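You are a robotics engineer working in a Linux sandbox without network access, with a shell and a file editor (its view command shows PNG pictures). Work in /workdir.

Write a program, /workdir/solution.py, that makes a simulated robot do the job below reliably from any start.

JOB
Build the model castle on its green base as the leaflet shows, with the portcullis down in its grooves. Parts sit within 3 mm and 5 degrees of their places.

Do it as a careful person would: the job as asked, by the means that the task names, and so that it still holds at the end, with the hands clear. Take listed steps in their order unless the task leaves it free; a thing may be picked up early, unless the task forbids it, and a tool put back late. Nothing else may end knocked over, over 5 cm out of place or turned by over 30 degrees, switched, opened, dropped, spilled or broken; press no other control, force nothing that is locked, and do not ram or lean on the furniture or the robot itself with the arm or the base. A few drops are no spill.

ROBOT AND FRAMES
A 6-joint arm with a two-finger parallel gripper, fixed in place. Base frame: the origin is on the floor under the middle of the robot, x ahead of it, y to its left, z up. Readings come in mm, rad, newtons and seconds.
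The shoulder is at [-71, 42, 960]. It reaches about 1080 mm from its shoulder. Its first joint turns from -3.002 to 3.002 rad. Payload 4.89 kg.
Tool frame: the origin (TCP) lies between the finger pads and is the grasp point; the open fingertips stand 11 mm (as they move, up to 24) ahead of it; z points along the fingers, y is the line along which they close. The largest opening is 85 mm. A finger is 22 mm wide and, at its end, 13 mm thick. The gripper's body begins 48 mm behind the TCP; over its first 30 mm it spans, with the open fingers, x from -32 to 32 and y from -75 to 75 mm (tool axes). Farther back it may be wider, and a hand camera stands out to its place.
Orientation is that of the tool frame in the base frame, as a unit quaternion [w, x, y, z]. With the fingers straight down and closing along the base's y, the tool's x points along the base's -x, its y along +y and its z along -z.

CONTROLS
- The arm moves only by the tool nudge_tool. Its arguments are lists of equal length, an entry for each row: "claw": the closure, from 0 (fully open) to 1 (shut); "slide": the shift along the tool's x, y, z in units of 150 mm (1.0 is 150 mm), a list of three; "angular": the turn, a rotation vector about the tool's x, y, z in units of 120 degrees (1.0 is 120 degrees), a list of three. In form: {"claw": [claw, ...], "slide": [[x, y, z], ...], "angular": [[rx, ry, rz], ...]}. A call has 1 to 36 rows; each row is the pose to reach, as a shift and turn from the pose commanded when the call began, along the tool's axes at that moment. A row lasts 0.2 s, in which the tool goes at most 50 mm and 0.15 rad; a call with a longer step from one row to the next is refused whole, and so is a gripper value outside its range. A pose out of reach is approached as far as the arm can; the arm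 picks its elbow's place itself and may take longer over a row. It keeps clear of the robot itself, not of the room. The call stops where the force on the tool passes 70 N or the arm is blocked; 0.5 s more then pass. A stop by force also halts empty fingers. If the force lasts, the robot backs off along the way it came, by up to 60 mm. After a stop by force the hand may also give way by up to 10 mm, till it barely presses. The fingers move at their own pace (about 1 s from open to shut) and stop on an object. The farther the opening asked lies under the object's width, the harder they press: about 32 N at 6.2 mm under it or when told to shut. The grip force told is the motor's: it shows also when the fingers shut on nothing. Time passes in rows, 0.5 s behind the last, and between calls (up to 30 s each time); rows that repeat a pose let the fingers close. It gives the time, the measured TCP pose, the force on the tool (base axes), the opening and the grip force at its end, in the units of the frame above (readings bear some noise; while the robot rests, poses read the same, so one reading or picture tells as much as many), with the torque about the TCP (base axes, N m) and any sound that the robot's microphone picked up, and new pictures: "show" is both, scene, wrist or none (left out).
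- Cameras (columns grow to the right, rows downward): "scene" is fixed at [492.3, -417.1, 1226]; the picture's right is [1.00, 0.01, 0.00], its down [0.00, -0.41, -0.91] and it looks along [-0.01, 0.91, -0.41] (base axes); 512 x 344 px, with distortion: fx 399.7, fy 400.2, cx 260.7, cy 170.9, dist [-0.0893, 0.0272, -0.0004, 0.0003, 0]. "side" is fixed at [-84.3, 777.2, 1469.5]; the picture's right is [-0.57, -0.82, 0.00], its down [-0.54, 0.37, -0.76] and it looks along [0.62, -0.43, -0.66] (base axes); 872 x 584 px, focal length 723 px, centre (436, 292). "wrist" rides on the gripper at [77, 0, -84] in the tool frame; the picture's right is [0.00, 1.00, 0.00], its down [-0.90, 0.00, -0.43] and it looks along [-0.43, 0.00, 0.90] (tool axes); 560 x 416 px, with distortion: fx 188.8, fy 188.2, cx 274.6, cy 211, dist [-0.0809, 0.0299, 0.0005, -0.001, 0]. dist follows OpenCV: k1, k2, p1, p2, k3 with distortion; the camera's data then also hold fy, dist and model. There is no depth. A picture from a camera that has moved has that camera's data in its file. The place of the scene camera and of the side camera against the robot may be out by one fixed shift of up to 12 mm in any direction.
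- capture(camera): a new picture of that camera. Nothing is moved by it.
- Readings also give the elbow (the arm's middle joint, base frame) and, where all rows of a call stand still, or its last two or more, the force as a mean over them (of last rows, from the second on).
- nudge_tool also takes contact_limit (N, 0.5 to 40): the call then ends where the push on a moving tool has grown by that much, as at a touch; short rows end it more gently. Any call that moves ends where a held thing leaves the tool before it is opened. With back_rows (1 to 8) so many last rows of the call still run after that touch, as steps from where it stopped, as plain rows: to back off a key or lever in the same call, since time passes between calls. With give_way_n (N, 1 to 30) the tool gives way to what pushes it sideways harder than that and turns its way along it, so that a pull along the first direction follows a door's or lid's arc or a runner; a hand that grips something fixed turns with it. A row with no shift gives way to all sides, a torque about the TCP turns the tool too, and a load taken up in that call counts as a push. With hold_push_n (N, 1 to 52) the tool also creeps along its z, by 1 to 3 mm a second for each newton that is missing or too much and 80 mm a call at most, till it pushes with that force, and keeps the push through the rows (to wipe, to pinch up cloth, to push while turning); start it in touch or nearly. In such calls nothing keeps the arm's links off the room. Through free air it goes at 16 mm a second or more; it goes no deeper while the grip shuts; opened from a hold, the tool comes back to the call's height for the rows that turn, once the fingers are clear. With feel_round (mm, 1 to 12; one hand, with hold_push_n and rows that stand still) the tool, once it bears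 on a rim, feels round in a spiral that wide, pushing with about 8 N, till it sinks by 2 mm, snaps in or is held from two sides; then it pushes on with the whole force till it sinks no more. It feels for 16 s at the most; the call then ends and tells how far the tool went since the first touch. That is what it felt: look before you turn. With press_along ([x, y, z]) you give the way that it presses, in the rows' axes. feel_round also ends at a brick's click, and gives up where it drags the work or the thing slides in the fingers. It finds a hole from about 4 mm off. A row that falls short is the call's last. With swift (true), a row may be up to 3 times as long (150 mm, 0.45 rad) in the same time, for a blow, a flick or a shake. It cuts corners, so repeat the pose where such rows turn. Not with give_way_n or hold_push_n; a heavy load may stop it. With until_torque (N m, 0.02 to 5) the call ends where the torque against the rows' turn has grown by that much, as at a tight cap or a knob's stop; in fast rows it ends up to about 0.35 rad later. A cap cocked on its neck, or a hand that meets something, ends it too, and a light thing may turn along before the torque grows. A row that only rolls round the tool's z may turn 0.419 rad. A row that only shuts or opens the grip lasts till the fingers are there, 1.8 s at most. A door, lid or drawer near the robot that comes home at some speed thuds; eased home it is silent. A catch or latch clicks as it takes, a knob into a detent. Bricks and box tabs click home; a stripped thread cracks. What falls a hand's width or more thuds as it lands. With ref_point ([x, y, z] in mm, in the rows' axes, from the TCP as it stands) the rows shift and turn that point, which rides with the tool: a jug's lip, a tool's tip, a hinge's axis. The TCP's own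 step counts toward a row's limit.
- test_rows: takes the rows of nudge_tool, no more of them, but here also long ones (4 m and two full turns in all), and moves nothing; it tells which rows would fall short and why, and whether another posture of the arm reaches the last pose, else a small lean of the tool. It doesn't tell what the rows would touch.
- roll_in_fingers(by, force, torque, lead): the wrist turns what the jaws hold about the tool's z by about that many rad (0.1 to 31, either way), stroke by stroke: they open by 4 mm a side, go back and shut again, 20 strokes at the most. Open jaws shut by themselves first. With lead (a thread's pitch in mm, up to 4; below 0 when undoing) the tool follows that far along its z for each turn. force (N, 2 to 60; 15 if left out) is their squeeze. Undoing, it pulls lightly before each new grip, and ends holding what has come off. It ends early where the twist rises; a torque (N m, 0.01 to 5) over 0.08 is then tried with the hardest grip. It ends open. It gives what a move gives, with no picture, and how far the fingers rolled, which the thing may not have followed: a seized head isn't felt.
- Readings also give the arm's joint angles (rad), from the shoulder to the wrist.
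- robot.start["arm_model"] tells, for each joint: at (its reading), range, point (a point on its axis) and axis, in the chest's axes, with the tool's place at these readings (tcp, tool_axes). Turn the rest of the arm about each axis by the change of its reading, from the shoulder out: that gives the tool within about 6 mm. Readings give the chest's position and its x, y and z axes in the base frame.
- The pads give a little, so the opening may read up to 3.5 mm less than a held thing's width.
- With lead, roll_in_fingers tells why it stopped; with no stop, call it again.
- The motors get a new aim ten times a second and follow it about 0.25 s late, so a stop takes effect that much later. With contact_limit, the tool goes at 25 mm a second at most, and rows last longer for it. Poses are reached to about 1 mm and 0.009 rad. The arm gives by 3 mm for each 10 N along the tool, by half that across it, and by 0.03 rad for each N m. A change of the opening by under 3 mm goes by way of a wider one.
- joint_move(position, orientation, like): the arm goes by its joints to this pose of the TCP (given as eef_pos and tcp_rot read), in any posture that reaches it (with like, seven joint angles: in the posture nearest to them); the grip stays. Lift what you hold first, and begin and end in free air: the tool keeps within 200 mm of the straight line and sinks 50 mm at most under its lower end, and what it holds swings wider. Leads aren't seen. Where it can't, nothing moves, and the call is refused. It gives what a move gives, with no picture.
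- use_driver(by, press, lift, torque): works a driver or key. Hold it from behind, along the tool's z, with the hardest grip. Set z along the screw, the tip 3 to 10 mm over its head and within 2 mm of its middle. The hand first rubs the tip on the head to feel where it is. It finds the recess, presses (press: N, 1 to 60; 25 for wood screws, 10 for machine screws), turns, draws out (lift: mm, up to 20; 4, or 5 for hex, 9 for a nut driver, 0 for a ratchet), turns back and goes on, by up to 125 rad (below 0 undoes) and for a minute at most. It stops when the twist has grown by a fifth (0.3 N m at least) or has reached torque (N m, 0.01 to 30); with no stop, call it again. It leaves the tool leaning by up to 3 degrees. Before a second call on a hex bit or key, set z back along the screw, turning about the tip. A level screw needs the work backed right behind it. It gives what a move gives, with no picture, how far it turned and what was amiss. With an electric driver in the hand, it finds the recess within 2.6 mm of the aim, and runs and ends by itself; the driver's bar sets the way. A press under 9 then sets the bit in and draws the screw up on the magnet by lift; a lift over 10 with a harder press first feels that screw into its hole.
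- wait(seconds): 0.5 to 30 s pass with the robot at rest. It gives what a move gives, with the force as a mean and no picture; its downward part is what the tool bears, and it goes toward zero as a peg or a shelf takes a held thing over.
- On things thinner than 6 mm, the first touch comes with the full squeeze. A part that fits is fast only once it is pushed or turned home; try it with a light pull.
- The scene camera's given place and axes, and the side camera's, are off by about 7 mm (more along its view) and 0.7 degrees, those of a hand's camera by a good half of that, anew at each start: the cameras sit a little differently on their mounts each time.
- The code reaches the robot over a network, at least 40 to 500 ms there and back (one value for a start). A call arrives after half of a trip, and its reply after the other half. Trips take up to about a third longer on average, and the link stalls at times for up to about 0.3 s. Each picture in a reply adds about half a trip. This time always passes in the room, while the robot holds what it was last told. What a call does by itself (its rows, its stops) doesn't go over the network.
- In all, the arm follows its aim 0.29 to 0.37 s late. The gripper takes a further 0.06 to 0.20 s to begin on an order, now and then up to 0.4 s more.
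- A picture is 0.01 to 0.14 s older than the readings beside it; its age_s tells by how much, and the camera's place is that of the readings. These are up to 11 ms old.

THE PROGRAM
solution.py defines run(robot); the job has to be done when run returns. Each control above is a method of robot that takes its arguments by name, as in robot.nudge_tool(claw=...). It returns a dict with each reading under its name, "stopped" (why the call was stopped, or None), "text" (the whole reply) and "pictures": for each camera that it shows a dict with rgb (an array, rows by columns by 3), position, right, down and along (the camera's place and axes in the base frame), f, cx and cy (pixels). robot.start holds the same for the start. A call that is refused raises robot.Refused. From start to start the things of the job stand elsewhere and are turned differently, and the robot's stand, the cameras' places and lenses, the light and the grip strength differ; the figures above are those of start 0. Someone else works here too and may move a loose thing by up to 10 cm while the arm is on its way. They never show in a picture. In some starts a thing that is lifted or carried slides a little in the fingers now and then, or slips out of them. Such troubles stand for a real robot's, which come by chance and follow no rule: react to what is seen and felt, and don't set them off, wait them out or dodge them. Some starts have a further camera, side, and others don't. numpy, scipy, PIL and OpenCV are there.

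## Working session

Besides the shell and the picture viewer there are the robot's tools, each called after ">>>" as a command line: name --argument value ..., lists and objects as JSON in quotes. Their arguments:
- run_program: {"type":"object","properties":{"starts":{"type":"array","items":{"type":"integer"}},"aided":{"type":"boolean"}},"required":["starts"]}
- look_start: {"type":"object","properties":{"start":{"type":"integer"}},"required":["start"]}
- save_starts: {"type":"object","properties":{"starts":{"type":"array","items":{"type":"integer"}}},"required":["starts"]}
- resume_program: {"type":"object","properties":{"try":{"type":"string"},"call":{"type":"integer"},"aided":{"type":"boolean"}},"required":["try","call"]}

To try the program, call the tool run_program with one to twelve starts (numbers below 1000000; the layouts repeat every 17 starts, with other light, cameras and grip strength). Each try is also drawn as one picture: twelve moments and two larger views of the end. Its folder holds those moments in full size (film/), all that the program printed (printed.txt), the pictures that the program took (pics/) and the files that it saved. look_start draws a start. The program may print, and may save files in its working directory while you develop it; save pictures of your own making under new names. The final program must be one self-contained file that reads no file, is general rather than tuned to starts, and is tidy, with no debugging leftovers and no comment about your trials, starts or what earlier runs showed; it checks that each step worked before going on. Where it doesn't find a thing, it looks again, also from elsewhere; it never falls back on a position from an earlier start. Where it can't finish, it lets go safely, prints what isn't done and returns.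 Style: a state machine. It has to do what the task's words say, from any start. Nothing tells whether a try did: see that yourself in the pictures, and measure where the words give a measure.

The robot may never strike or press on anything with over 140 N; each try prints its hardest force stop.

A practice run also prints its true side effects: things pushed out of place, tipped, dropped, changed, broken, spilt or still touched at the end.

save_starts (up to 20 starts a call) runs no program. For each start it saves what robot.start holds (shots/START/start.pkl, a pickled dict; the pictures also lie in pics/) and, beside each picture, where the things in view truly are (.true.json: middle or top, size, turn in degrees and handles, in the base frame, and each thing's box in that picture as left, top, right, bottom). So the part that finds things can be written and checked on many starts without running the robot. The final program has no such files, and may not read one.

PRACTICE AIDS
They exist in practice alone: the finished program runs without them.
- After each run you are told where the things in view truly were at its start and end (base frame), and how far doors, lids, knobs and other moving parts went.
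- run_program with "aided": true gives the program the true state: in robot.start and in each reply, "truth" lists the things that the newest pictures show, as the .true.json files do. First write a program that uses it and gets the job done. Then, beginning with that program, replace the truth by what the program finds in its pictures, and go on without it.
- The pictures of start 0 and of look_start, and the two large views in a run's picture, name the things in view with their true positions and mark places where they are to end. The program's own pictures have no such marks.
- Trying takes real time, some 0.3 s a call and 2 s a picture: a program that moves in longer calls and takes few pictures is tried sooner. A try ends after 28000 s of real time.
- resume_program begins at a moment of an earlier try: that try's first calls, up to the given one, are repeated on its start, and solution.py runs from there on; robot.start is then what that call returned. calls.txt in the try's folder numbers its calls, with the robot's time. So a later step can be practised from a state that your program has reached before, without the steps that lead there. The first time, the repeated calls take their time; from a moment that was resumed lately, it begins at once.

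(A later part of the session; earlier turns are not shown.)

```bash
cat /tmp/bash_jobs.1000/efc8a10d3d1b/rc 2>/dev/null; cat /tmp/bash_jobs.1000/efc8a10d3d1b/stdout | tail -20; echo ---; cat /tmp/a.txt; echo ---; cat /tmp/b.txt; ps aux | grep python | head
```

```text
---
== 023_start210 500 5 sought None
  confirm portcullis [(0, -112, -1, 41, 173), (0, -112, -1, 41, 173), (0, -112, -1, 41, 173), (90, -114, 3, 37, 72), (90, -114, 3, 37, 72), (0, 7, -211, 23, 64), (0, 7, -211, 23, 64), (0, 7, -211, 23, 64), (90, -99, -2, 20, 61)]
   -> portcullis [-112.   -1.   41.] tilt 0 
   missing [] 75 s
== 023_start211 476 5 sought None
  confirm portcullis [(0, -135, -11, 23, 218), (0, -135, -11, 23, 218), (0, -135, -11, 23, 218), (90, -132, -14, 19, 126), (90, -132, -14, 19, 126), (90, -130, -9, 19, 7), (90, -130, -9, 19, 7), (0, -134, -11, 23, 3), (0, -134, -11, 23, 3)]
   -> portcullis [-135.  -11.   23.] tilt 0 
   missing [] 37 s
== 023_start211 173 5 sought None
  confirm keep roof [(0, 51, 154, 10, 211), (0, 51, 154, 10, 211), (0, 51, 154, 10, 185), (0, 51, 154, 10, 185), (0, 51, 154, 10, 185), (180, 51, 154, 10, 160), (180, 51, 154, 10, 160), (180, 50, 154, 10, 160), (180, 50, 154, 10, 160)]
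  confirm long wall [(78, -4, 152, 21, 642), (90, -5, 151, 25, 400), (90, -5, 151, 25, 400), (90, -4, 150, 25, 179), (92, 94, -5, 8, 91), (92, 94, -5, 8, 91), (180, -7, 148, 39, -50), (180, -7, 148, 39, -50), (0, -6, 154, 39, -167)]
   -> keep roof [ 51. 154.  10.] tilt 0 truth off [  75. -102.   11.] tilt 0
   -> long wall [ -4. 152.  21.] tilt 78 truth off [-0. -0. -1.] tilt 81
   missing [] 224 s
== 023_start211 179 20 sought None
  confirm keep roof []
  confirm long wall [(82, -5, 152, 20, 676), (90, -5, 149, 7, 242), (90, -5, 149, 7, 242), (90, -5, 149, 7, 143), (180, -6, 149, 21, 100), (180, -6, 149, 21, 100), (0, -4, 152, 21, 62), (0, -4, 152, 21, 62), (32, 360, -121, 40, 61)]
   -> long wall [ -5. 152.  20.] tilt 82 truth off [ 0. -0.  0.] tilt 81
   missing ['keep roof'] 266 s
---
== 023_start212 368 5 sought None
  confirm tall drum []
  confirm long wall [(0, -79, 225, 21, 538), (0, -79, 225, 21, 538), (180, -79, 224, 21, 491), (180, -79, 224, 21, 491), (180, -79, 224, 21, 491), (90, -79, 224, 64, -425), (90, -80, 225, 64, -492), (90, -78, 222, 64, -624), (90, -78, 216, 7, -764)]
   -> long wall [-79. 225.  21.] tilt 0 truth off [ 0. -0. -0.] tilt 0
   missing ['tall drum'] 124 s
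== 023_start212 415 5 sought long wall
  confirm tall drum []
  confirm long wall [(90, -158, 91, 64, 534), (90, -158, 91, 64, 534), (90, -158, 91, 64, 534), (90, -158, 91, 64, 329), (90, -158, 91, 64, 329), (90, -158, 91, 64, 329), (90, -157, 93, 64, -203), (90, -157, 93, 64, -222), (90, -164, 96, 64, -255)]
   -> long wall [-158.   91.   64.] tilt 90 truth off [ 0.  0. -0.] tilt 90
   missing ['tall drum'] 121 s
== 023_start214 144 5 sought None
  confirm tall drum [(90, 244, 112, 20, 273), (90, 244, 112, 20, 273), (90, 237, 109, 20, 248), (88, 245, 112, 20, 232), (92, 238, 109, 20, 208), (90, 252, 107, 20, 77), (90, 252, 104, 20, 52), (180, 239, 105, 28, -34), (180, 239, 105, 28, -34)]
   -> tall drum [244. 112.  20.] tilt 90 truth off [-0.  1.  0.] tilt 90
   missing [] 29 s
== 023_start214 530 5 sought None
  confirm portcullis [(0, -175, -20, 24, 251), (0, -175, -20, 24, 251), (0, -175, -20, 24, 251), (90, -180, -20, 19, 152), (90, -180, -20, 19, 152), (90, 0, 39, 20, 26), (90, 0, 39, 20, 26), (90, 1, 35, 20, 25), (90, 1, 35, 20, 25)]
  confirm battlement []
   -> portcullis [-175.  -20.   24.] tilt 0 
   missing ['battlement'] 80 s
== 023_start215 525 5 sought None
  confirm short drum [(90, -307, -87, 21, 95), (90, -307, -87, 21, 95), (90, -308, -79, 21, 57), (90, -312, -75, 21, 25), (0, -306, -86, 18, 25), (0, -306, -86, 18, 25), (0, -306, -86, 18, 25), (0, -306, -86, 18, 25), (180, -311, -85, 18, 8)]
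   -> short drum [-307.  -87.   21.] tilt 90 truth off [ 1.  0. -1.] tilt 90
   missing [] 25 s
== 023_start212 919 5 sought None
  confirm cone roof [(122, 26, 149, 12, 363), (122, 26, 149, 12, 363), (33, 41, 138, 28, 184), (33, 41, 138, 28, 184), (33, 41, 138, 28, 184), (33, 41, 138, 28, 184), (122, 43, 150, 12, 144), (0, 33, 146, 22, 104), (0, 33, 146, 22, 104)]
  confirm tall drum []
   -> cone roof [ 26. 149.  12.] tilt 122 truth off [-0. -0. -0.] tilt 122
   missing ['tall drum'] 50 s
== 023_start212 1100 5 sought None
  confirm turret [(90, -55, 170, 11, 203), (90, -55, 170, 11, 203), (83, -55, 169, 11, 151), (90, -54, 171, 11, -1), (0, -47, 165, 24, -48), (0, -47, 165, 24, -48), (0, -47, 165, 24, -48), (0, -47, 165, 24, -48), (90, -47, 167, 11, -57)]
  confirm tall drum []
  confirm battlement []
   -> turret [-55. 170.  11.] tilt 90 
   missing ['tall drum', 'battlement'] 69 s
agent     3054  0.0  0.0   4320  2592 ?        S    20:09   0:00 grep python
```

```bash
cd /workdir/dev; wc -l src/*; cat src/00_head* src/10_shapes* src/20_kit*
```

```text
    89 src/00_head.py
   142 src/10_shapes.py
   109 src/20_kit.py
   162 src/30_view.py
   117 src/35_chart.py
   140 src/40_arm.py
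   156 src/45_hand.py
    71 src/50_base.py
   202 src/55_find.py
   158 src/60_scene.py
   267 src/65_plan.py
   378 src/70_job.py
  1991 total
"""Builds the model castle on its green base, step by step as the leaflet shows.

The hand camera is calibrated on the base, every part is found by fitting its 3D model to the
edges in several pictures, and a state machine then fetches, seats and checks the parts in turn.
Lengths are in mm, angles in rad, forces in N; poses are 4 x 4 matrices in the robot's base frame.
"""
import math
from collections import Counter
from dataclasses import dataclass, field, replace
from enum import Enum
from functools import cached_property, lru_cache
from itertools import product
from operator import attrgetter

import cv2
import numpy as np
from scipy.fft import fft2, ifft2, next_fast_len
from scipy.spatial.transform import Rotation

UP, LEVEL = np.array([0.0, 0.0, 1.0]), np.array([1.0, 1.0, 0.0])
DEG = math.pi / 180


# ---------------------------------------------------------------- geometry

def unit(v):
    return v / np.maximum(np.linalg.norm(v, axis=-1, keepdims=True), 1e-9)


def wrap(angle, period=2 * math.pi):
    return (angle + period / 2) % period - period / 2


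def rotation(vector):
    return Rotation.from_rotvec(vector).as_matrix()


def rotation_vector(matrix):
    return Rotation.from_matrix(matrix).as_rotvec()


def turn_onto(a, b):
    """The smallest rotation vector that turns the direction a onto b."""
    axis = np.cross(a, b)
    return unit(axis) * math.atan2(np.linalg.norm(axis), a @ b)


def pose(position=(0, 0, 0), axes=np.eye(3)):
    result = np.eye(4)
    result[:3, :3], result[:3, 3] = axes, position
    return result


def upright(x, y, z, yaw=0.0):
    return pose((x, y, z), rotation(UP * yaw))


def inverse(p):
    return pose(-p[:3, :3].T @ p[:3, 3], p[:3, :3].T)


def apply(p, points):
    return np.asarray(points, float) @ p[:3, :3].T + p[:3, 3]


def shifted(p, shift):
    return pose(p[:3, 3] + shift, p[:3, :3])


def turned(p, vector, about):
    """The pose p after a turn by a rotation vector about a point."""
    turn = rotation(vector)
    return pose(turn @ (p[:3, 3] - about) + about, turn @ p[:3, :3])


def heading(p):
    return math.atan2(p[1, 0], p[0, 0])


def tilt(p):
    """The angle between the z axis of p and the upward vertical."""
    return math.acos(np.clip(p[2, 2], -1, 1))


def gap(p, q):
    """The level distance between two poses."""
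    return float(np.linalg.norm(p[:2, 3] - q[:2, 3]))


# ---------------------------------------------------------------- solid models

class Solid:
    """A convex prism or frustum, given by its lower and upper outline (counter-clockwise)."""

    def __init__(self, lower, upper, side, cap, is_round=False):
        self.lower, self.upper, self.side, self.cap, self.is_round = lower, upper, side, cap, is_round
        normals = unit(np.cross(np.roll(lower, -1, 0) - lower, upper - lower))
        offsets = np.r_[(normals * lower).sum(1), upper[0, 2], -lower[0, 2]]
        self.planes = np.c_[np.vstack([normals, UP, -UP]), -offsets]
        self.corners = np.vstack([lower, upper])
        self.is_detail = np.ptp(self.corners, axis=0).max() < 16


def box(length, width, z0, z1, x=0.0, y=0.0, yaw=0.0, taper=0.0, side="stone", cap="pale"):
    def outline(z, inset):
        signs = np.array([[-1, -1, 0], [1, -1, 0], [1, 1, 0], [-1, 1, 0]])
        return apply(upright(x, y, z, yaw), signs * [length / 2 - inset, width / 2 - inset, 0])
    return Solid(outline(z0, 0), outline(z1, taper), side, cap)


def drum(r0, r1, z0, z1, x=0.0, y=0.0, side="stone", cap="pale"):
    count = 24 if r0 > 9 else 12
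    angles = np.arange(count) * 2 * math.pi / count
    ring = np.c_[np.cos(angles), np.sin(angles), np.zeros(count)] * (1 + 3.3 / count ** 2)
    return Solid(ring * r0 + [x, y, z0], ring * r1 + [x, y, z1], side, cap, is_round=True)


def plane_table(solids):
    """The solids' planes, grouped into arrays (solids, planes, 4) by their number."""
    counts = sorted({len(s.planes) for s in solids})
    return [np.array([s.planes for s in solids if len(s.planes) == n], np.float32) for n in counts]


def clearance(table, points):
    """How far each point lies outside the solids (negative inside; a lower bound near corners)."""
    points = np.c_[points, np.ones(len(points))].astype(np.float32).T
    return np.min([(group @ points).max(1).min(0) for group in table], axis=0)


def hidden(table, points, eye):
    """Whether the solids block the line of sight from each point to the eye."""
    start = np.c_[points, np.ones(len(points))].astype(np.float32).T
    blocked = np.zeros(len(points), bool)
    for group in table:
        near = group @ start + 0.12
        far = (group @ np.r_[eye, 1].astype(np.float32))[..., None] + 0.12
        cut = near / np.where(np.abs(near - far) < 1e-6, 1e-6, near - far)
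        enter = np.where(near > 0, np.where(far > 0, 2, cut), 0).max(1)
        leave = np.where(far > 0, cut, 1).min(1)
        blocked |= (enter < leave).any(0)
    return blocked


def along_line(a, b, spacing):
    """Evenly spaced points between a and b, their direction, and the length each stands for."""
    length = np.linalg.norm(b - a)
    count = max(1, round(length / spacing))
    points = a + np.outer((np.arange(count) + 0.5) / count, b - a)
    return points, np.tile(unit(b - a), (count, 1)), np.full(count, length / count)


class Shape:
    """A rigid thing made of solids; its origin is the middle of its foot.

    turn is the smallest turn about z that leaves it as it was (0 for a round thing), and lines
    are painted edges.
    """

    def __init__(self, name, solids, turn=math.pi, lines=(), spacing=2.0):
        self.name, self.solids, self.turn, self.spacing = name, solids, turn, spacing
        self.table = plane_table(solids)
        self.hull = plane_table([s for s in solids if not s.is_detail] or solids)
        self.corners = np.vstack([s.corners for s in solids])
        self.height = self.corners[:, 2].max()
        self.radius = np.linalg.norm(self.corners[:, :2], axis=1).max()
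        self.middle = UP * self.height / 2
        self.reach = np.linalg.norm(self.corners - self.middle, axis=1).max()
        self.creases = self._creases(lines)
        self.skin, self.skin_normal, self.skin_material = self._skin()

    def _creases(self, lines):
        """Points, directions and weights along the edges where the surface really bends."""
        pieces = []
        for s in self.solids:
            ends = [(ring[i - 1], ring[i]) for ring in (s.lower, s.upper) for i in range(len(ring))]
            ends += [] if s.is_round else list(zip(s.lower, s.upper))
            for a, b in ends:
                points, ways, lengths = along_line(a, b, self.spacing)
                pieces.append((points, ways, lengths * (0.5 if s.is_detail else 1.0)))
        points, ways, weights = map(np.concatenate, zip(*pieces))
        first = unit(np.cross(ways, [0.31, 0.57, 0.76]))
        second = np.cross(ways, first)
        inside = np.mean([clearance(self.table, points + 0.35 * (first * math.cos(a) + second * math.sin(a))) < 0
                          for a in np.arange(16) * math.pi / 8], axis=0)
        bends = (np.abs(inside - 0.5) > 0.1) & (inside < 0.9)
        pieces = [(points[bends], ways[bends], weights[bends])]
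        pieces += [along_line(np.array(a, float), np.array(b, float), self.spacing) for a, b in lines]
        return tuple(map(np.concatenate, zip(*pieces)))

    def _skin(self):
        """Points spread over the outer surface, with their normals and materials."""
        pieces, step = [], 2 * self.spacing
        for s in self.solids:
            for i in range(len(s.lower)):
                for low, high in zip(*(self._across(ring[i - 1], ring[i], s.lower, i) for ring in (s.lower, s.upper))):
                    pieces.append((along_line(low, high, step)[0], s.planes[(i - 1) % len(s.lower), :3], s.side))
            for ring, normal, material in ((s.upper, UP, s.cap), (s.lower, -UP, s.side)):
                low, high = ring.min(0), ring.max(0)
                grid = np.array([(x, y, low[2]) for x in along_line(low, high * [1, 0, 0] + low * [0, 1, 1], step)[0][:, 0]
                                 for y in along_line(low, high * [0, 1, 0] + low * [1, 0, 1], step)[0][:, 1]])
                pieces.append((grid[clearance([s.planes[None]], grid) < 0.01], normal, material))
        points = np.vstack([p for p, _, _ in pieces])
        normals = np.vstack([np.tile(n, (len(p), 1)) for p, n, _ in pieces])
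        materials = np.concatenate([np.full(len(p), m, "U8") for p, _, m in pieces])
        outer = clearance(self.table, points + 0.2 * normals) > 0
        return points[outer], normals[outer], materials[outer]

    def _across(self, a, b, lower, i):
        count = max(1, round(np.linalg.norm(lower[i] - lower[i - 1]) / (2 * self.spacing)))
        return a + np.outer((np.arange(count) + 0.5) / count, b - a)

    def edges(self, eye):
        """The edges seen from an eye (in the shape's frame), with the outlines of round solids."""
        pieces = [self.creases]
        for s in self.solids:
            if not s.is_round or s.is_detail:
                continue
            low, high = s.lower.mean(0), s.upper.mean(0)
            r0, r1 = (np.linalg.norm(ring[0] - ring.mean(0)) * 0.9943 for ring in (s.lower, s.upper))
            off = eye - low
            cosine = (r0 + (r1 - r0) * off[2] / (high - low)[2]) / max(np.linalg.norm(off[:2]), 1e-6)
            if abs(cosine) < 1:
                for sign in (-1, 1):
                    angle = math.atan2(off[1], off[0]) + sign * math.acos(cosine)
                    out = np.array([math.cos(angle), math.sin(angle), 0])
                    pieces.append(along_line(low + r0 * out, high + r1 * out, self.spacing))
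        points, ways, weights = map(np.concatenate, zip(*pieces))
        seen = ~hidden(self.table, points + 0.3 * unit(eye - points), eye)
        return points[seen], ways[seen], weights[seen]


# ---------------------------------------------------------------- the kit

def merlons(xs, ys, z, yaw=0.0):
    return [box(7, 3, z, z + 6, x, y, yaw) for x in xs for y in ys]


def round_peg(z, x=0.0, y=0.0):
    return drum(7, 6, z, z + 7, x, y, side="pale")


def flat_peg(length, width, z, x=0.0, y=0.0, yaw=0.0):
    return box(length, width, z, z + 7, x, y, yaw, taper=0.8, side="pale")


def rim(solid):
    """The lines round the foot of a solid, such as the hole for a peg."""
    return list(zip(solid.lower, np.roll(solid.lower, 1, 0)))


def wall(name, length, count):
    return Shape(name, [box(length, 14, 0, 36)] + merlons(np.linspace(-1, 1, count) * (length / 2 - 4), (-5.5, 5.5), 36))


PLATE = 18.0  # height of the base's plate
YARD = [(-16, -88), (-16, -59.5), (-85, -59.5), (-85, 59.5), (85, 59.5), (85, -59.5), (16, -59.5), (16, -88)]
BASE = Shape("base", [box(230, 180, 0, PLATE, taper=0.85, side="dark", cap="lawn"), flat_peg(12, 12, PLATE, 0, 4),
                      flat_peg(17, 7, PLATE, 0, 60)]
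             + [round_peg(PLATE, x, y) for x in (-85, 85) for y in (-60, 60)]
             + [flat_peg(17, 7, PLATE, x, -60) for x in (-42, 42)]
             + [flat_peg(7, 17, PLATE, x, 0) for x in (-85, 85)],
             turn=2 * math.pi, spacing=2.5,
             lines=[((*a, PLATE), (*b, PLATE)) for a, b in zip(YARD, YARD[1:])])
KEEP = Shape("keep", [box(42, 42, 0, 70, cap="slate"), flat_peg(12, 12, 70)], turn=math.pi / 2, lines=rim(box(14, 14, 0, 7)))
TALL_DRUM = Shape("tall drum", [drum(20, 20, 0, 50), round_peg(50)], turn=0, lines=rim(drum(8, 8, 0, 7)))
SHORT_DRUM = Shape("short drum", [drum(20, 20, 0, 22), drum(20.6, 20.6, 22, 26.5, side="red", cap="red"),
                                  drum(19.6, 19.6, 26.5, 28, side="pale"), round_peg(28)], turn=0)
LONG_WALL = wall("long wall", 128, 11)
SHORT_WALL = wall("short wall", 78, 6)
PIER = Shape("gate pier", [box(44, 18, 0, 48, 2, cap="slate"), flat_peg(8, 8, 48, -10)]
             + [box(4, 6, 0, 48, -22, y, side="pale") for y in (-6, 6)] + merlons((8.5, 20.5), (-7.5, 7.5), 48),
             turn=2 * math.pi)
PORTCULLIS = Shape("portcullis", [box(38, 4, 0, 47, side="dark", cap="dark")])
HOLDER_FLOOR = 3.0
HOLDER = Shape("portcullis holder", [box(50, 13, 0, 13, 0, y, side="wood", cap="wood") for y in (-9.5, 9.5)])
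PORTCULLIS_IN_HOLDER = Shape("portcullis in its holder",
                             [box(38, 4, HOLDER_FLOOR, HOLDER_FLOOR + 47, side="dark", cap="dark")] + HOLDER.solids)
LINTEL = Shape("lintel", [box(80, 24, 0, 20)] + merlons(np.linspace(-36, 36, 7), (-10.5, 10.5), 20))
BATTLEMENT = Shape("battlement", [drum(22, 22.5, 0, 11, cap="stone"), drum(19.5, 19.5, 11, 11.5, side="brown", cap="brown")]
                   + [box(3, 8.5, 11, 19, 20.3 * math.cos(a), 20.3 * math.sin(a), a) for a in np.arange(8) * math.pi / 4],
                   turn=math.pi / 4)
CONE = Shape("cone roof", [drum(19.5, 21, 0, 9, side="dark", cap="red"), drum(22, 0.5, 9, 43, side="red", cap="red")], turn=0)
ROOF = Shape("keep roof", [box(48, 48, 0, 13), drum(4, 3, 13, 20, side="pale")]
             + merlons((-20.5, -6.8, 6.8, 20.5), (-22.5, 22.5), 13) + merlons((-22.5, 22.5), (-7, 7), 13, math.pi / 2),
             turn=math.pi / 2)
TURRET = Shape("turret", [drum(10.8, 10.8, 0, 24.5), drum(11.2, 0.5, 24.5, 43, side="blue", cap="blue"),
                          drum(1.2, 1.5, 43, 49, side="gold", cap="gold")], turn=0)
LEAFLET = Shape("leaflet", [Solid(np.array([(-422.0, 0, 0), (0, 0, 0), (0, 145, 0), (-422, 145, 0)]),
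                                  np.array([(-422.0, 140, 263), (0, 140, 263), (0, 145, 263), (-422, 145, 263)]), "pale", "pale")],
                spacing=10)

# The turns (rotation vectors, in degrees) by which each part may lie fallen.
SIDE, END, HEAD = (90, 0, 0), (0, 90, 0), (180, 0, 0)
FALLS = {KEEP: [SIDE, HEAD], TALL_DRUM: [SIDE, HEAD], SHORT_DRUM: [SIDE, HEAD], LONG_WALL: [SIDE, END, HEAD],
         SHORT_WALL: [SIDE, END, HEAD], PIER: [SIDE, (-90, 0, 0), END, (0, -90, 0), HEAD], PORTCULLIS: [SIDE, END], LINTEL: [SIDE, END, HEAD],
         BATTLEMENT: [SIDE, HEAD], CONE: [(122.3, 0, 0)], ROOF: [SIDE, END, HEAD], TURRET: [SIDE]}


def resting(shape, axes):
    """The pose at which the shape, with these axes, touches the table and has its middle over the origin."""
    return pose(-(axes @ shape.middle) * LEVEL - UP * (shape.corners @ axes[2]).min(), axes)


@dataclass(eq=False)
class Slot:
    """A part's place on the base, or on the parts of other slots.

    The part sinks in by depth, and is kept aside from its neighbours by via till it is that low.
    It may be let go once it is no more than slack over its seat.
    """
    shape: Shape
    seat: np.ndarray
    on: tuple = ()
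    via: tuple = (0, 0, 0)
    depth: float = 7.0
    slack: float = 2.4
    part: "Thing" = None


def castle_plan():
    """The places of all parts, in the leaflet's order; the gate faces the base's -y."""
    def at(x, y, z, yaw=0):
        return upright(x, y, PLATE + z, yaw * DEG)

    def atop(shape, slot, height):
        return Slot(shape, shifted(slot.seat, UP * height), on=(slot,))
    sides = (-1, 1)
    keep = Slot(KEEP, at(0, 4, 0))
    rear, front = ([Slot(TALL_DRUM, at(85 * side, y, 0)) for side in sides] for y in (60, -60))
    walls = [Slot(LONG_WALL, at(0, 60, 0), via=(0, 19, 0))]
    walls += [Slot(SHORT_WALL, at(85 * side, 0, 0, 90), via=(19 * side, 0, 0)) for side in sides]
    piers = tuple(Slot(PIER, at(40 * side, -60, 0, 90 - 90 * side), via=(-4 * side, 0, 0)) for side in sides)
    gate = [Slot(PORTCULLIS, at(0, -60, 0), on=piers, depth=48, slack=12), Slot(LINTEL, at(0, -60, 48), on=piers)]
    battlements = [atop(BATTLEMENT, tower, 50) for tower in front]
    short_drums = [atop(SHORT_DRUM, tower, 50) for tower in rear]
    cones = [atop(CONE, short, 28) for short in short_drums]
    roof = atop(ROOF, keep, 70)
    return [keep, *rear, *front, *walls, *piers, *gate, *battlements, *short_drums, *cones, roof, atop(TURRET, roof, 13)]
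```

```bash
cd /workdir/dev; cat src/30_view* src/35_chart* src/40_arm* 
```

```text
# ---------------------------------------------------------------- pictures

def sample(image, pixels):
    """The image's values at pixels of any array shape (..., 2)."""
    flat = np.asarray(pixels, np.float32).reshape(-1, 2)
    rows = np.vstack([flat, np.zeros((-len(flat) % 256 or 256, 2), np.float32)]).reshape(-1, 256, 2)
    values = cv2.remap(image, rows, None, cv2.INTER_LINEAR, borderMode=cv2.BORDER_REPLICATE)
    return values.reshape(-1, *image.shape[2:])[:len(flat)].reshape(pixels.shape[:-1] + image.shape[2:])


def blur(image, sigma):
    return cv2.GaussianBlur(image, (0, 0), sigma)


class View:
    """A picture with its camera. Its tones are log brightness, red over green, and green over blue."""

    def __init__(self, picture):
        axes = Rotation.from_matrix(np.array([picture[k] for k in ("right", "down", "along")], float).T).as_matrix()
        self.pose, self.tool = pose(picture["position"], axes), None
        self.focal = np.array([picture["f"], picture.get("fy", picture["f"])])
        self.centre = np.array([picture["cx"], picture["cy"]])
        self.matrix = np.array([[self.focal[0], 0, self.centre[0]], [0, self.focal[1], self.centre[1]], [0, 0, 1]])
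        self.distortion = np.array(picture.get("dist", np.zeros(5)), float)
        red, green, blue = np.log(np.asarray(picture["rgb"], np.float32) + 12).transpose(2, 0, 1)
        self.tones = np.dstack([(red + green + blue) / 3, 2.5 * (red - green), 2 * (green - blue)])
        self.size = np.array(red.shape[::-1])
        self.clear = np.ones(red.shape, np.float32)  # 0 where the hand is in the way

    @property
    def eye(self):
        return self.pose[:3, 3]

    def project(self, points):
        local = (points - self.eye) @ self.pose[:3, :3]
        depth = np.maximum(local[..., 2], 1e-3)
        x, y = np.clip(local[..., 0] / depth, -4, 4), np.clip(local[..., 1] / depth, -4, 4)
        k1, k2, p1, p2, _ = self.distortion
        r2 = x * x + y * y
        scale = 1 + r2 * (k1 + k2 * r2)
        return np.stack([x * scale + 2 * p1 * x * y + p2 * (r2 + 2 * x * x),
                         y * scale + 2 * p2 * x * y + p1 * (r2 + 2 * y * y)], -1) * self.focal + self.centre

    def shows(self, pixels):
        """Whether the pixels are inside the picture and not behind the hand."""
        inside = ((pixels > 3) & (pixels < self.size - 4)).all(-1)
        return inside & (sample(self.clear, pixels) > 0.99)

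    def slopes(self, points):
        """The pixels of the points, and how they move for each mm along x, y and z: (n, 2), (n, 2, 3)."""
        pixels = self.project(points)
        return pixels, np.stack([self.project(points + 0.1 * axis) - pixels for axis in np.eye(3)], -1) * 10


def grain(view):
    """The picture's fine pattern, freed of light and shade."""
    fine = blur(view.tones[..., 0], 0.7) - blur(view.tones[..., 0], 2.0)
    return fine / np.sqrt(blur(fine ** 2, 4) + 1e-4)


# ---------------------------------------------------------------- fitting models to pictures

@dataclass(eq=False)
class Thing:
    """A shape at a pose."""
    shape: Shape
    pose: np.ndarray

    @property
    def middle(self):
        return apply(self.pose, self.shape.middle)

    @property
    def corners(self):
        return apply(self.pose, self.shape.corners)

    @property
    def skin(self):
        return apply(self.pose, self.shape.skin)


def in_sight(view, points, others):
    """Whether the view shows each point, past the hand and the other things."""
    seen = view.shows(view.project(points))
    if not seen.any():
        return seen
    middle = points[seen].mean(0)
    spread, way = np.linalg.norm(points[seen] - middle, axis=1).max(), unit(view.eye - middle)
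    for other in others:
        off = other.middle - middle
        if np.linalg.norm(off - way * max(off @ way, 0)) < spread + other.shape.reach and seen.any():
            back = inverse(other.pose)
            seen[seen] = ~hidden(other.shape.table, apply(back, points[seen]), apply(back, view.eye))
    return seen


OFFSETS = np.arange(-6, 6.01, 0.5)  # pixels across an edge at which its strength is taken


def edge_profiles(thing, view, others):
    """For each visible edge point: its place, its pixel's motion across the edge, its weight and profile."""
    points, ways, weights = thing.shape.edges(apply(inverse(thing.pose), view.eye))
    points, ways = apply(thing.pose, points), ways @ thing.pose[:3, :3].T
    seen = in_sight(view, points, others)
    points, ways, weights = points[seen], ways[seen], weights[seen]
    pixels, slopes = view.slopes(points)
    tangents = np.einsum("nij,nj->ni", slopes, ways)
    weights = weights * np.linalg.norm(tangents, axis=1)
    tangents = unit(tangents)
    normals = tangents[:, ::-1] * [1, -1]
    steps = np.arange(OFFSETS[0] - 1.5, OFFSETS[-1] + 1.51, 0.5)
    line = pixels[:, None] + normals[:, None] * steps[:, None]
    tones = sum(sample(view.tones, line + tangents[:, None] * k) for k in (-1.5, 0, 1.5)) / 3
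    rise = (tones[:, 6:] - tones[:, :-6] + 2 * (tones[:, 5:-1] - tones[:, 1:-5]) + 2 * (tones[:, 4:-2] - tones[:, 2:-4])) / 5
    return points, np.einsum("ni,nij->nj", normals, slopes), weights, (rise ** 2).sum(-1)


NARROW = (1.1, 0.9)  # widths (pixels) within which a fit from a well-known pose looks for edges
ON_TABLE = np.array([20, 20, 0, 0, 0, 0.3])  # freedom (mm, rad) along and about x, y, z of a standing thing
PROPPED = np.array([10, 10, 5, 0.15, 0.15, 0.3])  # and of one that has fallen on others


def fit(thing, views, others=(), freedom=ON_TABLE, frame=np.eye(3), widths=(2.5, 1.5, 0.9), riders=()):
    """Moves the thing till its edges lie on those in the views; returns how well they then agree (0 to 1).

    freedom gives the expected size of the shift along, and the turn about, the axes of frame.
    riders are things that move with it.
    """
    total, agreement, group = np.zeros(6), 0.0, [thing, *riders]
    for width in widths:
        parts = [edge_profiles(one, view, [o for o in [*group, *others] if o is not one]) for view in views for one in group]
        if sum(part[2].sum() for part in parts) < 25:
            return 0.0
        points, slopes, weights, strength = map(np.concatenate, zip(*parts))
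        middle = thing.middle
        jacobian = np.c_[slopes @ frame, np.cross(points - middle, slopes) @ frame] * freedom
        evidence = (strength / (strength.mean(1, keepdims=True) + 0.04 ** 2)) ** 1.5
        step = np.zeros(6)
        for _ in range(14):
            miss = OFFSETS - (jacobian @ step)[:, None]
            share = evidence * np.exp(-0.5 * (miss / width) ** 2)
            share /= share.sum(1, keepdims=True) + 2.5 * width
            trust = share.sum(1) * weights / 4
            pull = (share * miss).sum(1) * weights / 4
            step += 1.6 * np.linalg.solve((jacobian.T * trust) @ jacobian + np.eye(6), jacobian.T @ pull - total - step)
        total += step
        for one in group:
            one.pose = shifted(turned(one.pose, frame @ (step * freedom)[3:], middle), frame @ (step * freedom)[:3])
        agreement = float(trust.sum() * 4 / weights.sum())
    return agreement


def best_fit(thing, starts, views, others=(), **options):
    """Fits the thing from each starting pose and keeps the best; a narrow fit from the first wins a near tie."""
    trials = [Thing(thing.shape, start) for start in [starts[0], *starts]]
    others = [o for o in others if o is not thing]
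    scores = [fit(trials[0], views, others, **{**options, "widths": NARROW})] + [fit(trial, views, others, **options) for trial in trials[1:]]
    best = int(np.argmax(scores)) if max(scores) > scores[0] + 0.015 else 0
    thing.pose = trials[best].pose
    return scores[best]


# ---------------------------------------------------------------- charts of the table

class Chart:
    """A level grid over the table, laid out along the axes of a frame; pictures are mapped onto it."""

    def __init__(self, frame, low, high, step):
        self.step = step
        self.origin = frame @ upright(*low, 0)
        self.size = tuple(int((b - a) / step) + 1 for a, b in zip(low, high))

    def places(self, cells, height=0.0):
        cells = np.asarray(cells, float)
        return apply(self.origin, np.concatenate([cells * self.step, cells[..., :1] * 0 + np.expand_dims(height, -1)], -1))

    def cells(self, points):
        return apply(inverse(self.origin), points)[..., :2] / self.step

    def all_cells(self):
        return np.dstack(np.meshgrid(np.arange(self.size[0]), np.arange(self.size[1])))

    def flatten(self, view, image, height):
        """An image of the view mapped onto the level at this height, and where the view shows that level."""
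        plane = inverse(view.pose) @ self.origin @ upright(0, 0, height)
        homography = plane[:3, [0, 1, 3]] * [self.step, self.step, 1]
        pixels = cv2.initUndistortRectifyMap(view.matrix, view.distortion, np.linalg.inv(homography), np.eye(3),
                                             self.size, cv2.CV_32FC2)[0]
        shown = cv2.remap(view.clear, pixels, None, cv2.INTER_NEAREST)
        shown *= np.add.outer(np.arange(self.size[1]) * homography[2, 1], np.arange(self.size[0]) * homography[2, 0]) \
            > 20 - homography[2, 2]
        return cv2.remap(image, pixels, None, cv2.INTER_LINEAR, borderMode=cv2.BORDER_REPLICATE), shown


def relief(chart, things):
    """The height of the things over each cell of the chart."""
    heights = np.zeros(chart.size[::-1], np.float32)
    for thing in things:
        cells = chart.cells(thing.corners)
        (left, top), (right, bottom) = (np.clip(c, 0, chart.size).astype(int) for c in (cells.min(0), cells.max(0) + 2))
        x, y = np.meshgrid(np.arange(left, right) * chart.step, np.arange(top, bottom) * chart.step)
        for solid in thing.shape.solids if x.size else ():
            a, b, c, d = (solid.planes @ inverse(thing.pose) @ chart.origin).T[..., None, None]
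            c = np.where(np.abs(c) < 1e-4, 1e-4, c)
            z = -(a * x + b * y + d) / c
            upper, lower = np.where(c > 0, z, 1e6).min(0), np.where(c < 0, z, -1e6).max(0)
            heights[top:bottom, left:right] = np.maximum(heights[top:bottom, left:right], np.where(upper >= lower, upper, 0))
    return heights


def distance_to(mask, chart):
    """How far each cell of the chart is from the mask."""
    return np.minimum(cv2.distanceTransform(np.uint8(~mask), cv2.DIST_L2, 5), 500) * chart.step


def edge_plane(chart, views, height):
    """The edges on which the views agree at one height: a vector at twice the angle of each edge's normal."""
    total = np.zeros((*chart.size[::-1], 3), np.float32)
    for view in views:
        tones, shown = chart.flatten(view, view.tones, height)
        left, top, width, depth = cv2.boundingRect(shown.astype(np.uint8))
        if min(width, depth) < 8:
            continue
        crop = np.s_[top:top + depth, left:left + width]
        dx, dy = (cv2.Sobel(tones[crop], -1, *order, scale=1 / 8) for order in ((1, 0), (0, 1)))
        xx, yy, xy = (cv2.transform(a * b, np.ones((1, 3))) for a, b in ((dx, dx), (dy, dy), (dx, dy)))
        energy = xx + yy
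        column, row = chart.cells(view.eye)
        aside = np.add.outer((np.arange(top, top + depth, dtype=np.float32) - np.float32(row)) ** 2,
                             (np.arange(left, left + width, dtype=np.float32) - np.float32(column)) ** 2)
        above = float(max(view.eye[2] - chart.origin[2, 3] - height, 30) / chart.step)
        weight = shown[crop] / (1 + (aside / above ** 2) ** 2)
        scale = weight / (0.6 * energy + 0.6 * cv2.blur(energy, (7, 7)) + 0.022 ** 2)
        total[crop] += cv2.merge([(xx - yy) * scale, 2 * xy * scale, weight])
    return total[..., :2] / (total[..., 2:] + 0.5)


def filled_plane(chart, views, height):
    """How surely the level at this height is taken up: few of the views see bare table through it."""
    maps = [chart.flatten(view, view.free, height) for view in views]
    bare = sum(free * shown for free, shown in maps) / (sum(shown for _, shown in maps) + 0.5)
    return np.clip(1.25 - 2.5 * bare, 0, 1)


def paper_plane(chart, views, height):
    """How many of the views see something colourless, such as paper, through the level at this height."""
    tints = [blur(view.tones[..., 1:], 1.0) - np.float32([0.02, 0.05]) for view in views]
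    maps = [chart.flatten(view, np.clip(2.5 - 12.5 * np.hypot(tint[..., 0], 0.7 * tint[..., 1]), 0, 1), height)
            for view, tint in zip(views, tints)]
    return sum(white * shown for white, shown in maps) / (sum(shown for _, shown in maps) + 0.5)


def carved_plane(chart, views, height):
    """Where the level at this height may be taken up: hardly any view sees bare table through it."""
    return sum(np.multiply(*chart.flatten(view, view.free, height)) for view in views) < 1.3


def surface(chart, views):
    """For each cell, the height at which the views' grain agrees best, and how well it does."""
    heights, grains, agreements = np.arange(0, 100, 2, np.float32), [grain(view) for view in views], []
    for height in heights:
        maps = [chart.flatten(view, image, height) for view, image in zip(views, grains)]
        count, total, power = (sum(image ** k * shown for image, shown in maps) for k in range(3))
        agreements.append(blur(total ** 2 - power, 2.2) / blur(np.maximum(count - 1, 1) * power + 1, 2.2))
    return cv2.medianBlur(heights[np.argmax(agreements, 0)], 5), np.max(agreements, 0)


def facet(points, weights):
    """The frame, with z upward, of the flat patch that most of the points lie on."""
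    trust = weights
    for _ in range(10):
        middle, normal = np.average(points, 0, trust), np.linalg.eigh(np.cov(points.T, aweights=trust))[1][:, 0]
        off = (points - middle) @ normal
        trust = weights / (1 + (off / 2) ** 2)
    frame = pose(middle, rotation(turn_onto(UP, normal * math.copysign(1, normal[2]))))
    (x, y), _, angle = cv2.minAreaRect(np.float32(apply(inverse(frame), points[abs(off) < 3 + abs(off).min()])[:, :2]))
    return frame @ upright(x, y, 0, angle * DEG)


# ---------------------------------------------------------------- the arm

FIRST_AXIS = np.array([60.0, 0.0, 960.0])  # where the arm's first two axes meet
UPPER_ARM, FOREARM, WRIST_ASIDE, WRIST_LINK, WRIST_TO_TCP = 425.0, 392.0, 133.3, 100.0, 242.0
MAX_STRETCH, MAX_ROLL, MAX_LEAN = 807.0, 2.92, 56 * DEG
LINK_SKIN = 56 * np.array([(r * math.cos(a), r * math.sin(a), -math.sqrt(1 - r * r))
                           for r, count in ((0, 1), (0.7, 8), (1, 12)) for a in np.arange(count) * 2 * math.pi / count])
FULL_OPENING = 85.0


def downward(position, yaw, lean=(0, 0, 0)):
    """The tool's pose with its fingers down and its x axis along yaw, leaned by a rotation vector."""
    c, s = math.cos(yaw), math.sin(yaw)
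    return pose(position, rotation(lean) @ np.array([[c, s, 0], [s, -c, 0], [0, 0, -1]]))


def yaw_and_lean(tool):
    lean = turn_onto(-UP, tool[:3, 2])
    ahead = rotation(-lean) @ tool[:3, 0]
    return math.atan2(ahead[1], ahead[0]), lean


class Posture:
    """How the arm stands for a pose of the tool: its stretch, and the angles of its first and last joints."""

    def __init__(self, tool):
        self.wrist = tool[:3, 3] - WRIST_TO_TCP * tool[:3, 2] - FIRST_AXIS
        self.swing = math.atan2(self.wrist[1], self.wrist[0]) - math.asin(min(1.0, WRIST_ASIDE / math.hypot(*self.wrist[:2])))
        self.aside = np.array([-math.sin(self.swing), math.cos(self.swing), 0])
        link = unit(np.cross(tool[:3, 2], self.aside))
        self.bend = self.wrist - WRIST_LINK * link
        self.stretch = float(np.linalg.norm(self.bend - WRIST_ASIDE * self.aside))
        self.roll = math.atan2(link @ tool[:3, 1], -link @ tool[:3, 0])
        self.is_possible = 250 < self.stretch < MAX_STRETCH and abs(self.roll) < MAX_ROLL

    def underside(self):
        """Points over the lower half of the wrist and the forearm."""
        end = self.bend - WRIST_ASIDE * self.aside
        along = min(UPPER_ARM, (UPPER_ARM ** 2 - FOREARM ** 2 + self.stretch ** 2) / (2 * self.stretch))
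        elbow = unit(end) * along + np.cross(unit(end), self.aside) * math.sqrt(UPPER_ARM ** 2 - along ** 2)
        middles = [np.linspace(a, b, count, endpoint=False)
                   for a, b, count in ((self.wrist, self.bend, 2), (self.bend, end, 3), (end, elbow, 7))]
        return (FIRST_AXIS + np.vstack(middles)[:, None] + LINK_SKIN).reshape(-1, 3)


def reachable(tool):
    return Posture(tool).is_possible


def within_reach(tool):
    """The pose, drawn in toward the robot till the arm reaches it."""
    while Posture(tool).stretch > MAX_STRETCH - 7 and gap(tool, pose(FIRST_AXIS)) > 400:
        tool = shifted(tool, -4 * unit((tool[:3, 3] - FIRST_AXIS) * LEVEL))
    return tool


def between(start, end, stride=45.0):
    """Poses from start to end, a row apart; the hand turns the way that its last joint allows."""
    (yaw, lean), (end_yaw, end_lean) = yaw_and_lean(start), yaw_and_lean(end)
    first, last = Posture(start), Posture(end)
    turn = (last.swing - last.roll) - (first.swing - first.roll)
    turn += wrap(end_yaw - yaw - turn)
    shift = end[:3, 3] - start[:3, 3]
    count = max(1, math.ceil(np.linalg.norm(shift) / stride), math.ceil(math.hypot(turn, *(end_lean - lean)) / 0.135))
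    return [downward(start[:3, 3] + shift * t, yaw + turn * t, lean + (end_lean - lean) * t)
            for t in np.arange(1, count + 1) / count]


def angle_between(p, q):
    return float(np.linalg.norm(rotation_vector(p[:3, :3].T @ q[:3, :3])))


def corner(before, here, after):
    """How far a pose lies off the line between its neighbours."""
    return float(np.linalg.norm(np.cross(here[:3, 3] - before[:3, 3], unit(after[:3, 3] - before[:3, 3]))))


def claw_for(opening):
    return float(np.clip(1 - opening / FULL_OPENING, 0, 1))


class Arm:
    """The arm and its gripper. Moves are reckoned from the measured pose, so errors don't add up."""

    def __init__(self, robot):
        self.robot, self.claw = robot, 0.0
        self.note(robot.start)

    def note(self, reply):
        w, x, y, z = reply["tcp_rot"]
        self.pose = pose(reply["eef_pos"], Rotation.from_quat([x, y, z, w]).as_matrix())
        self.force, self.opening, self.squeeze = np.array(reply["ft_force"]), reply["grip_width"], reply["grasp_force"]
        self.stopped, self.reply = reply["stopped"], reply

    def send(self, poses, **options):
        """One call that takes the tool through these poses; turns finer than the readings are left out."""
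        steps = [inverse(self.pose) @ p for p in poses]
        turns = np.array([rotation_vector(step[:3, :3]) for step in steps])
        turns *= np.abs(turns).max() > 0.22 * DEG
        self.note(self.robot.nudge_tool(claw=[self.claw] * len(steps), slide=[(s[:3, 3] / 150).tolist() for s in steps],
                                        angular=(turns / (120 * DEG)).tolist(), **{"show": "none", **options}))

    def move(self, *goals, stride=45.0, rest=0, **options):
        """Goes through the goals in straight lines, and returns whether nothing stopped it."""
        fine, poses = [self.pose], [self.pose]
        for goal in goals:
            fine += between(fine[-1], goal, stride)
        for here, ahead in zip(fine[1:], fine[2:] + [None]):
            if ahead is None or len(between(poses[-1], ahead, stride)) > 1 or corner(poses[-1], here, ahead) > 2:
                poses.append(here)
        poses = poses[1:] + poses[-1:] * rest
        while poses:
            count = next((i for i, p in enumerate(poses) if i == 34 or angle_between(self.pose, p) > 2.8), len(poses))
            if count < len(poses) and len(poses) - count <= rest:
                count -= 2
            self.send(poses[:count], **{**options, **({"show": "none"} if count < len(poses) else {})})
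            poses = poses[count:]
            if self.stopped:
                return False
        return True

    def miss(self, goal, point=(0, 0, 0)):
        """How far a point that rides with the tool still has to go."""
        return apply(goal, point) - apply(self.pose, point)

    def settle(self, goal, within=0.6, point=(0, 0, 0), tries=6, **options):
        """Creeps up on the goal, and returns whether nothing stopped it."""
        for _ in range(tries):
            miss, askew = self.miss(goal, point), angle_between(goal, self.pose) > 0.5 * DEG
            if np.linalg.norm(miss * [1, 1, 0.5]) < within and not askew:
                break
            if not self.move(shifted(goal, -0.1 * miss) if askew else shifted(self.pose, 0.9 * miss), **options):
                return False
        return True

    def set_opening(self, width):
        self.claw = claw_for(width)
        self.send([self.pose] * 2)
```

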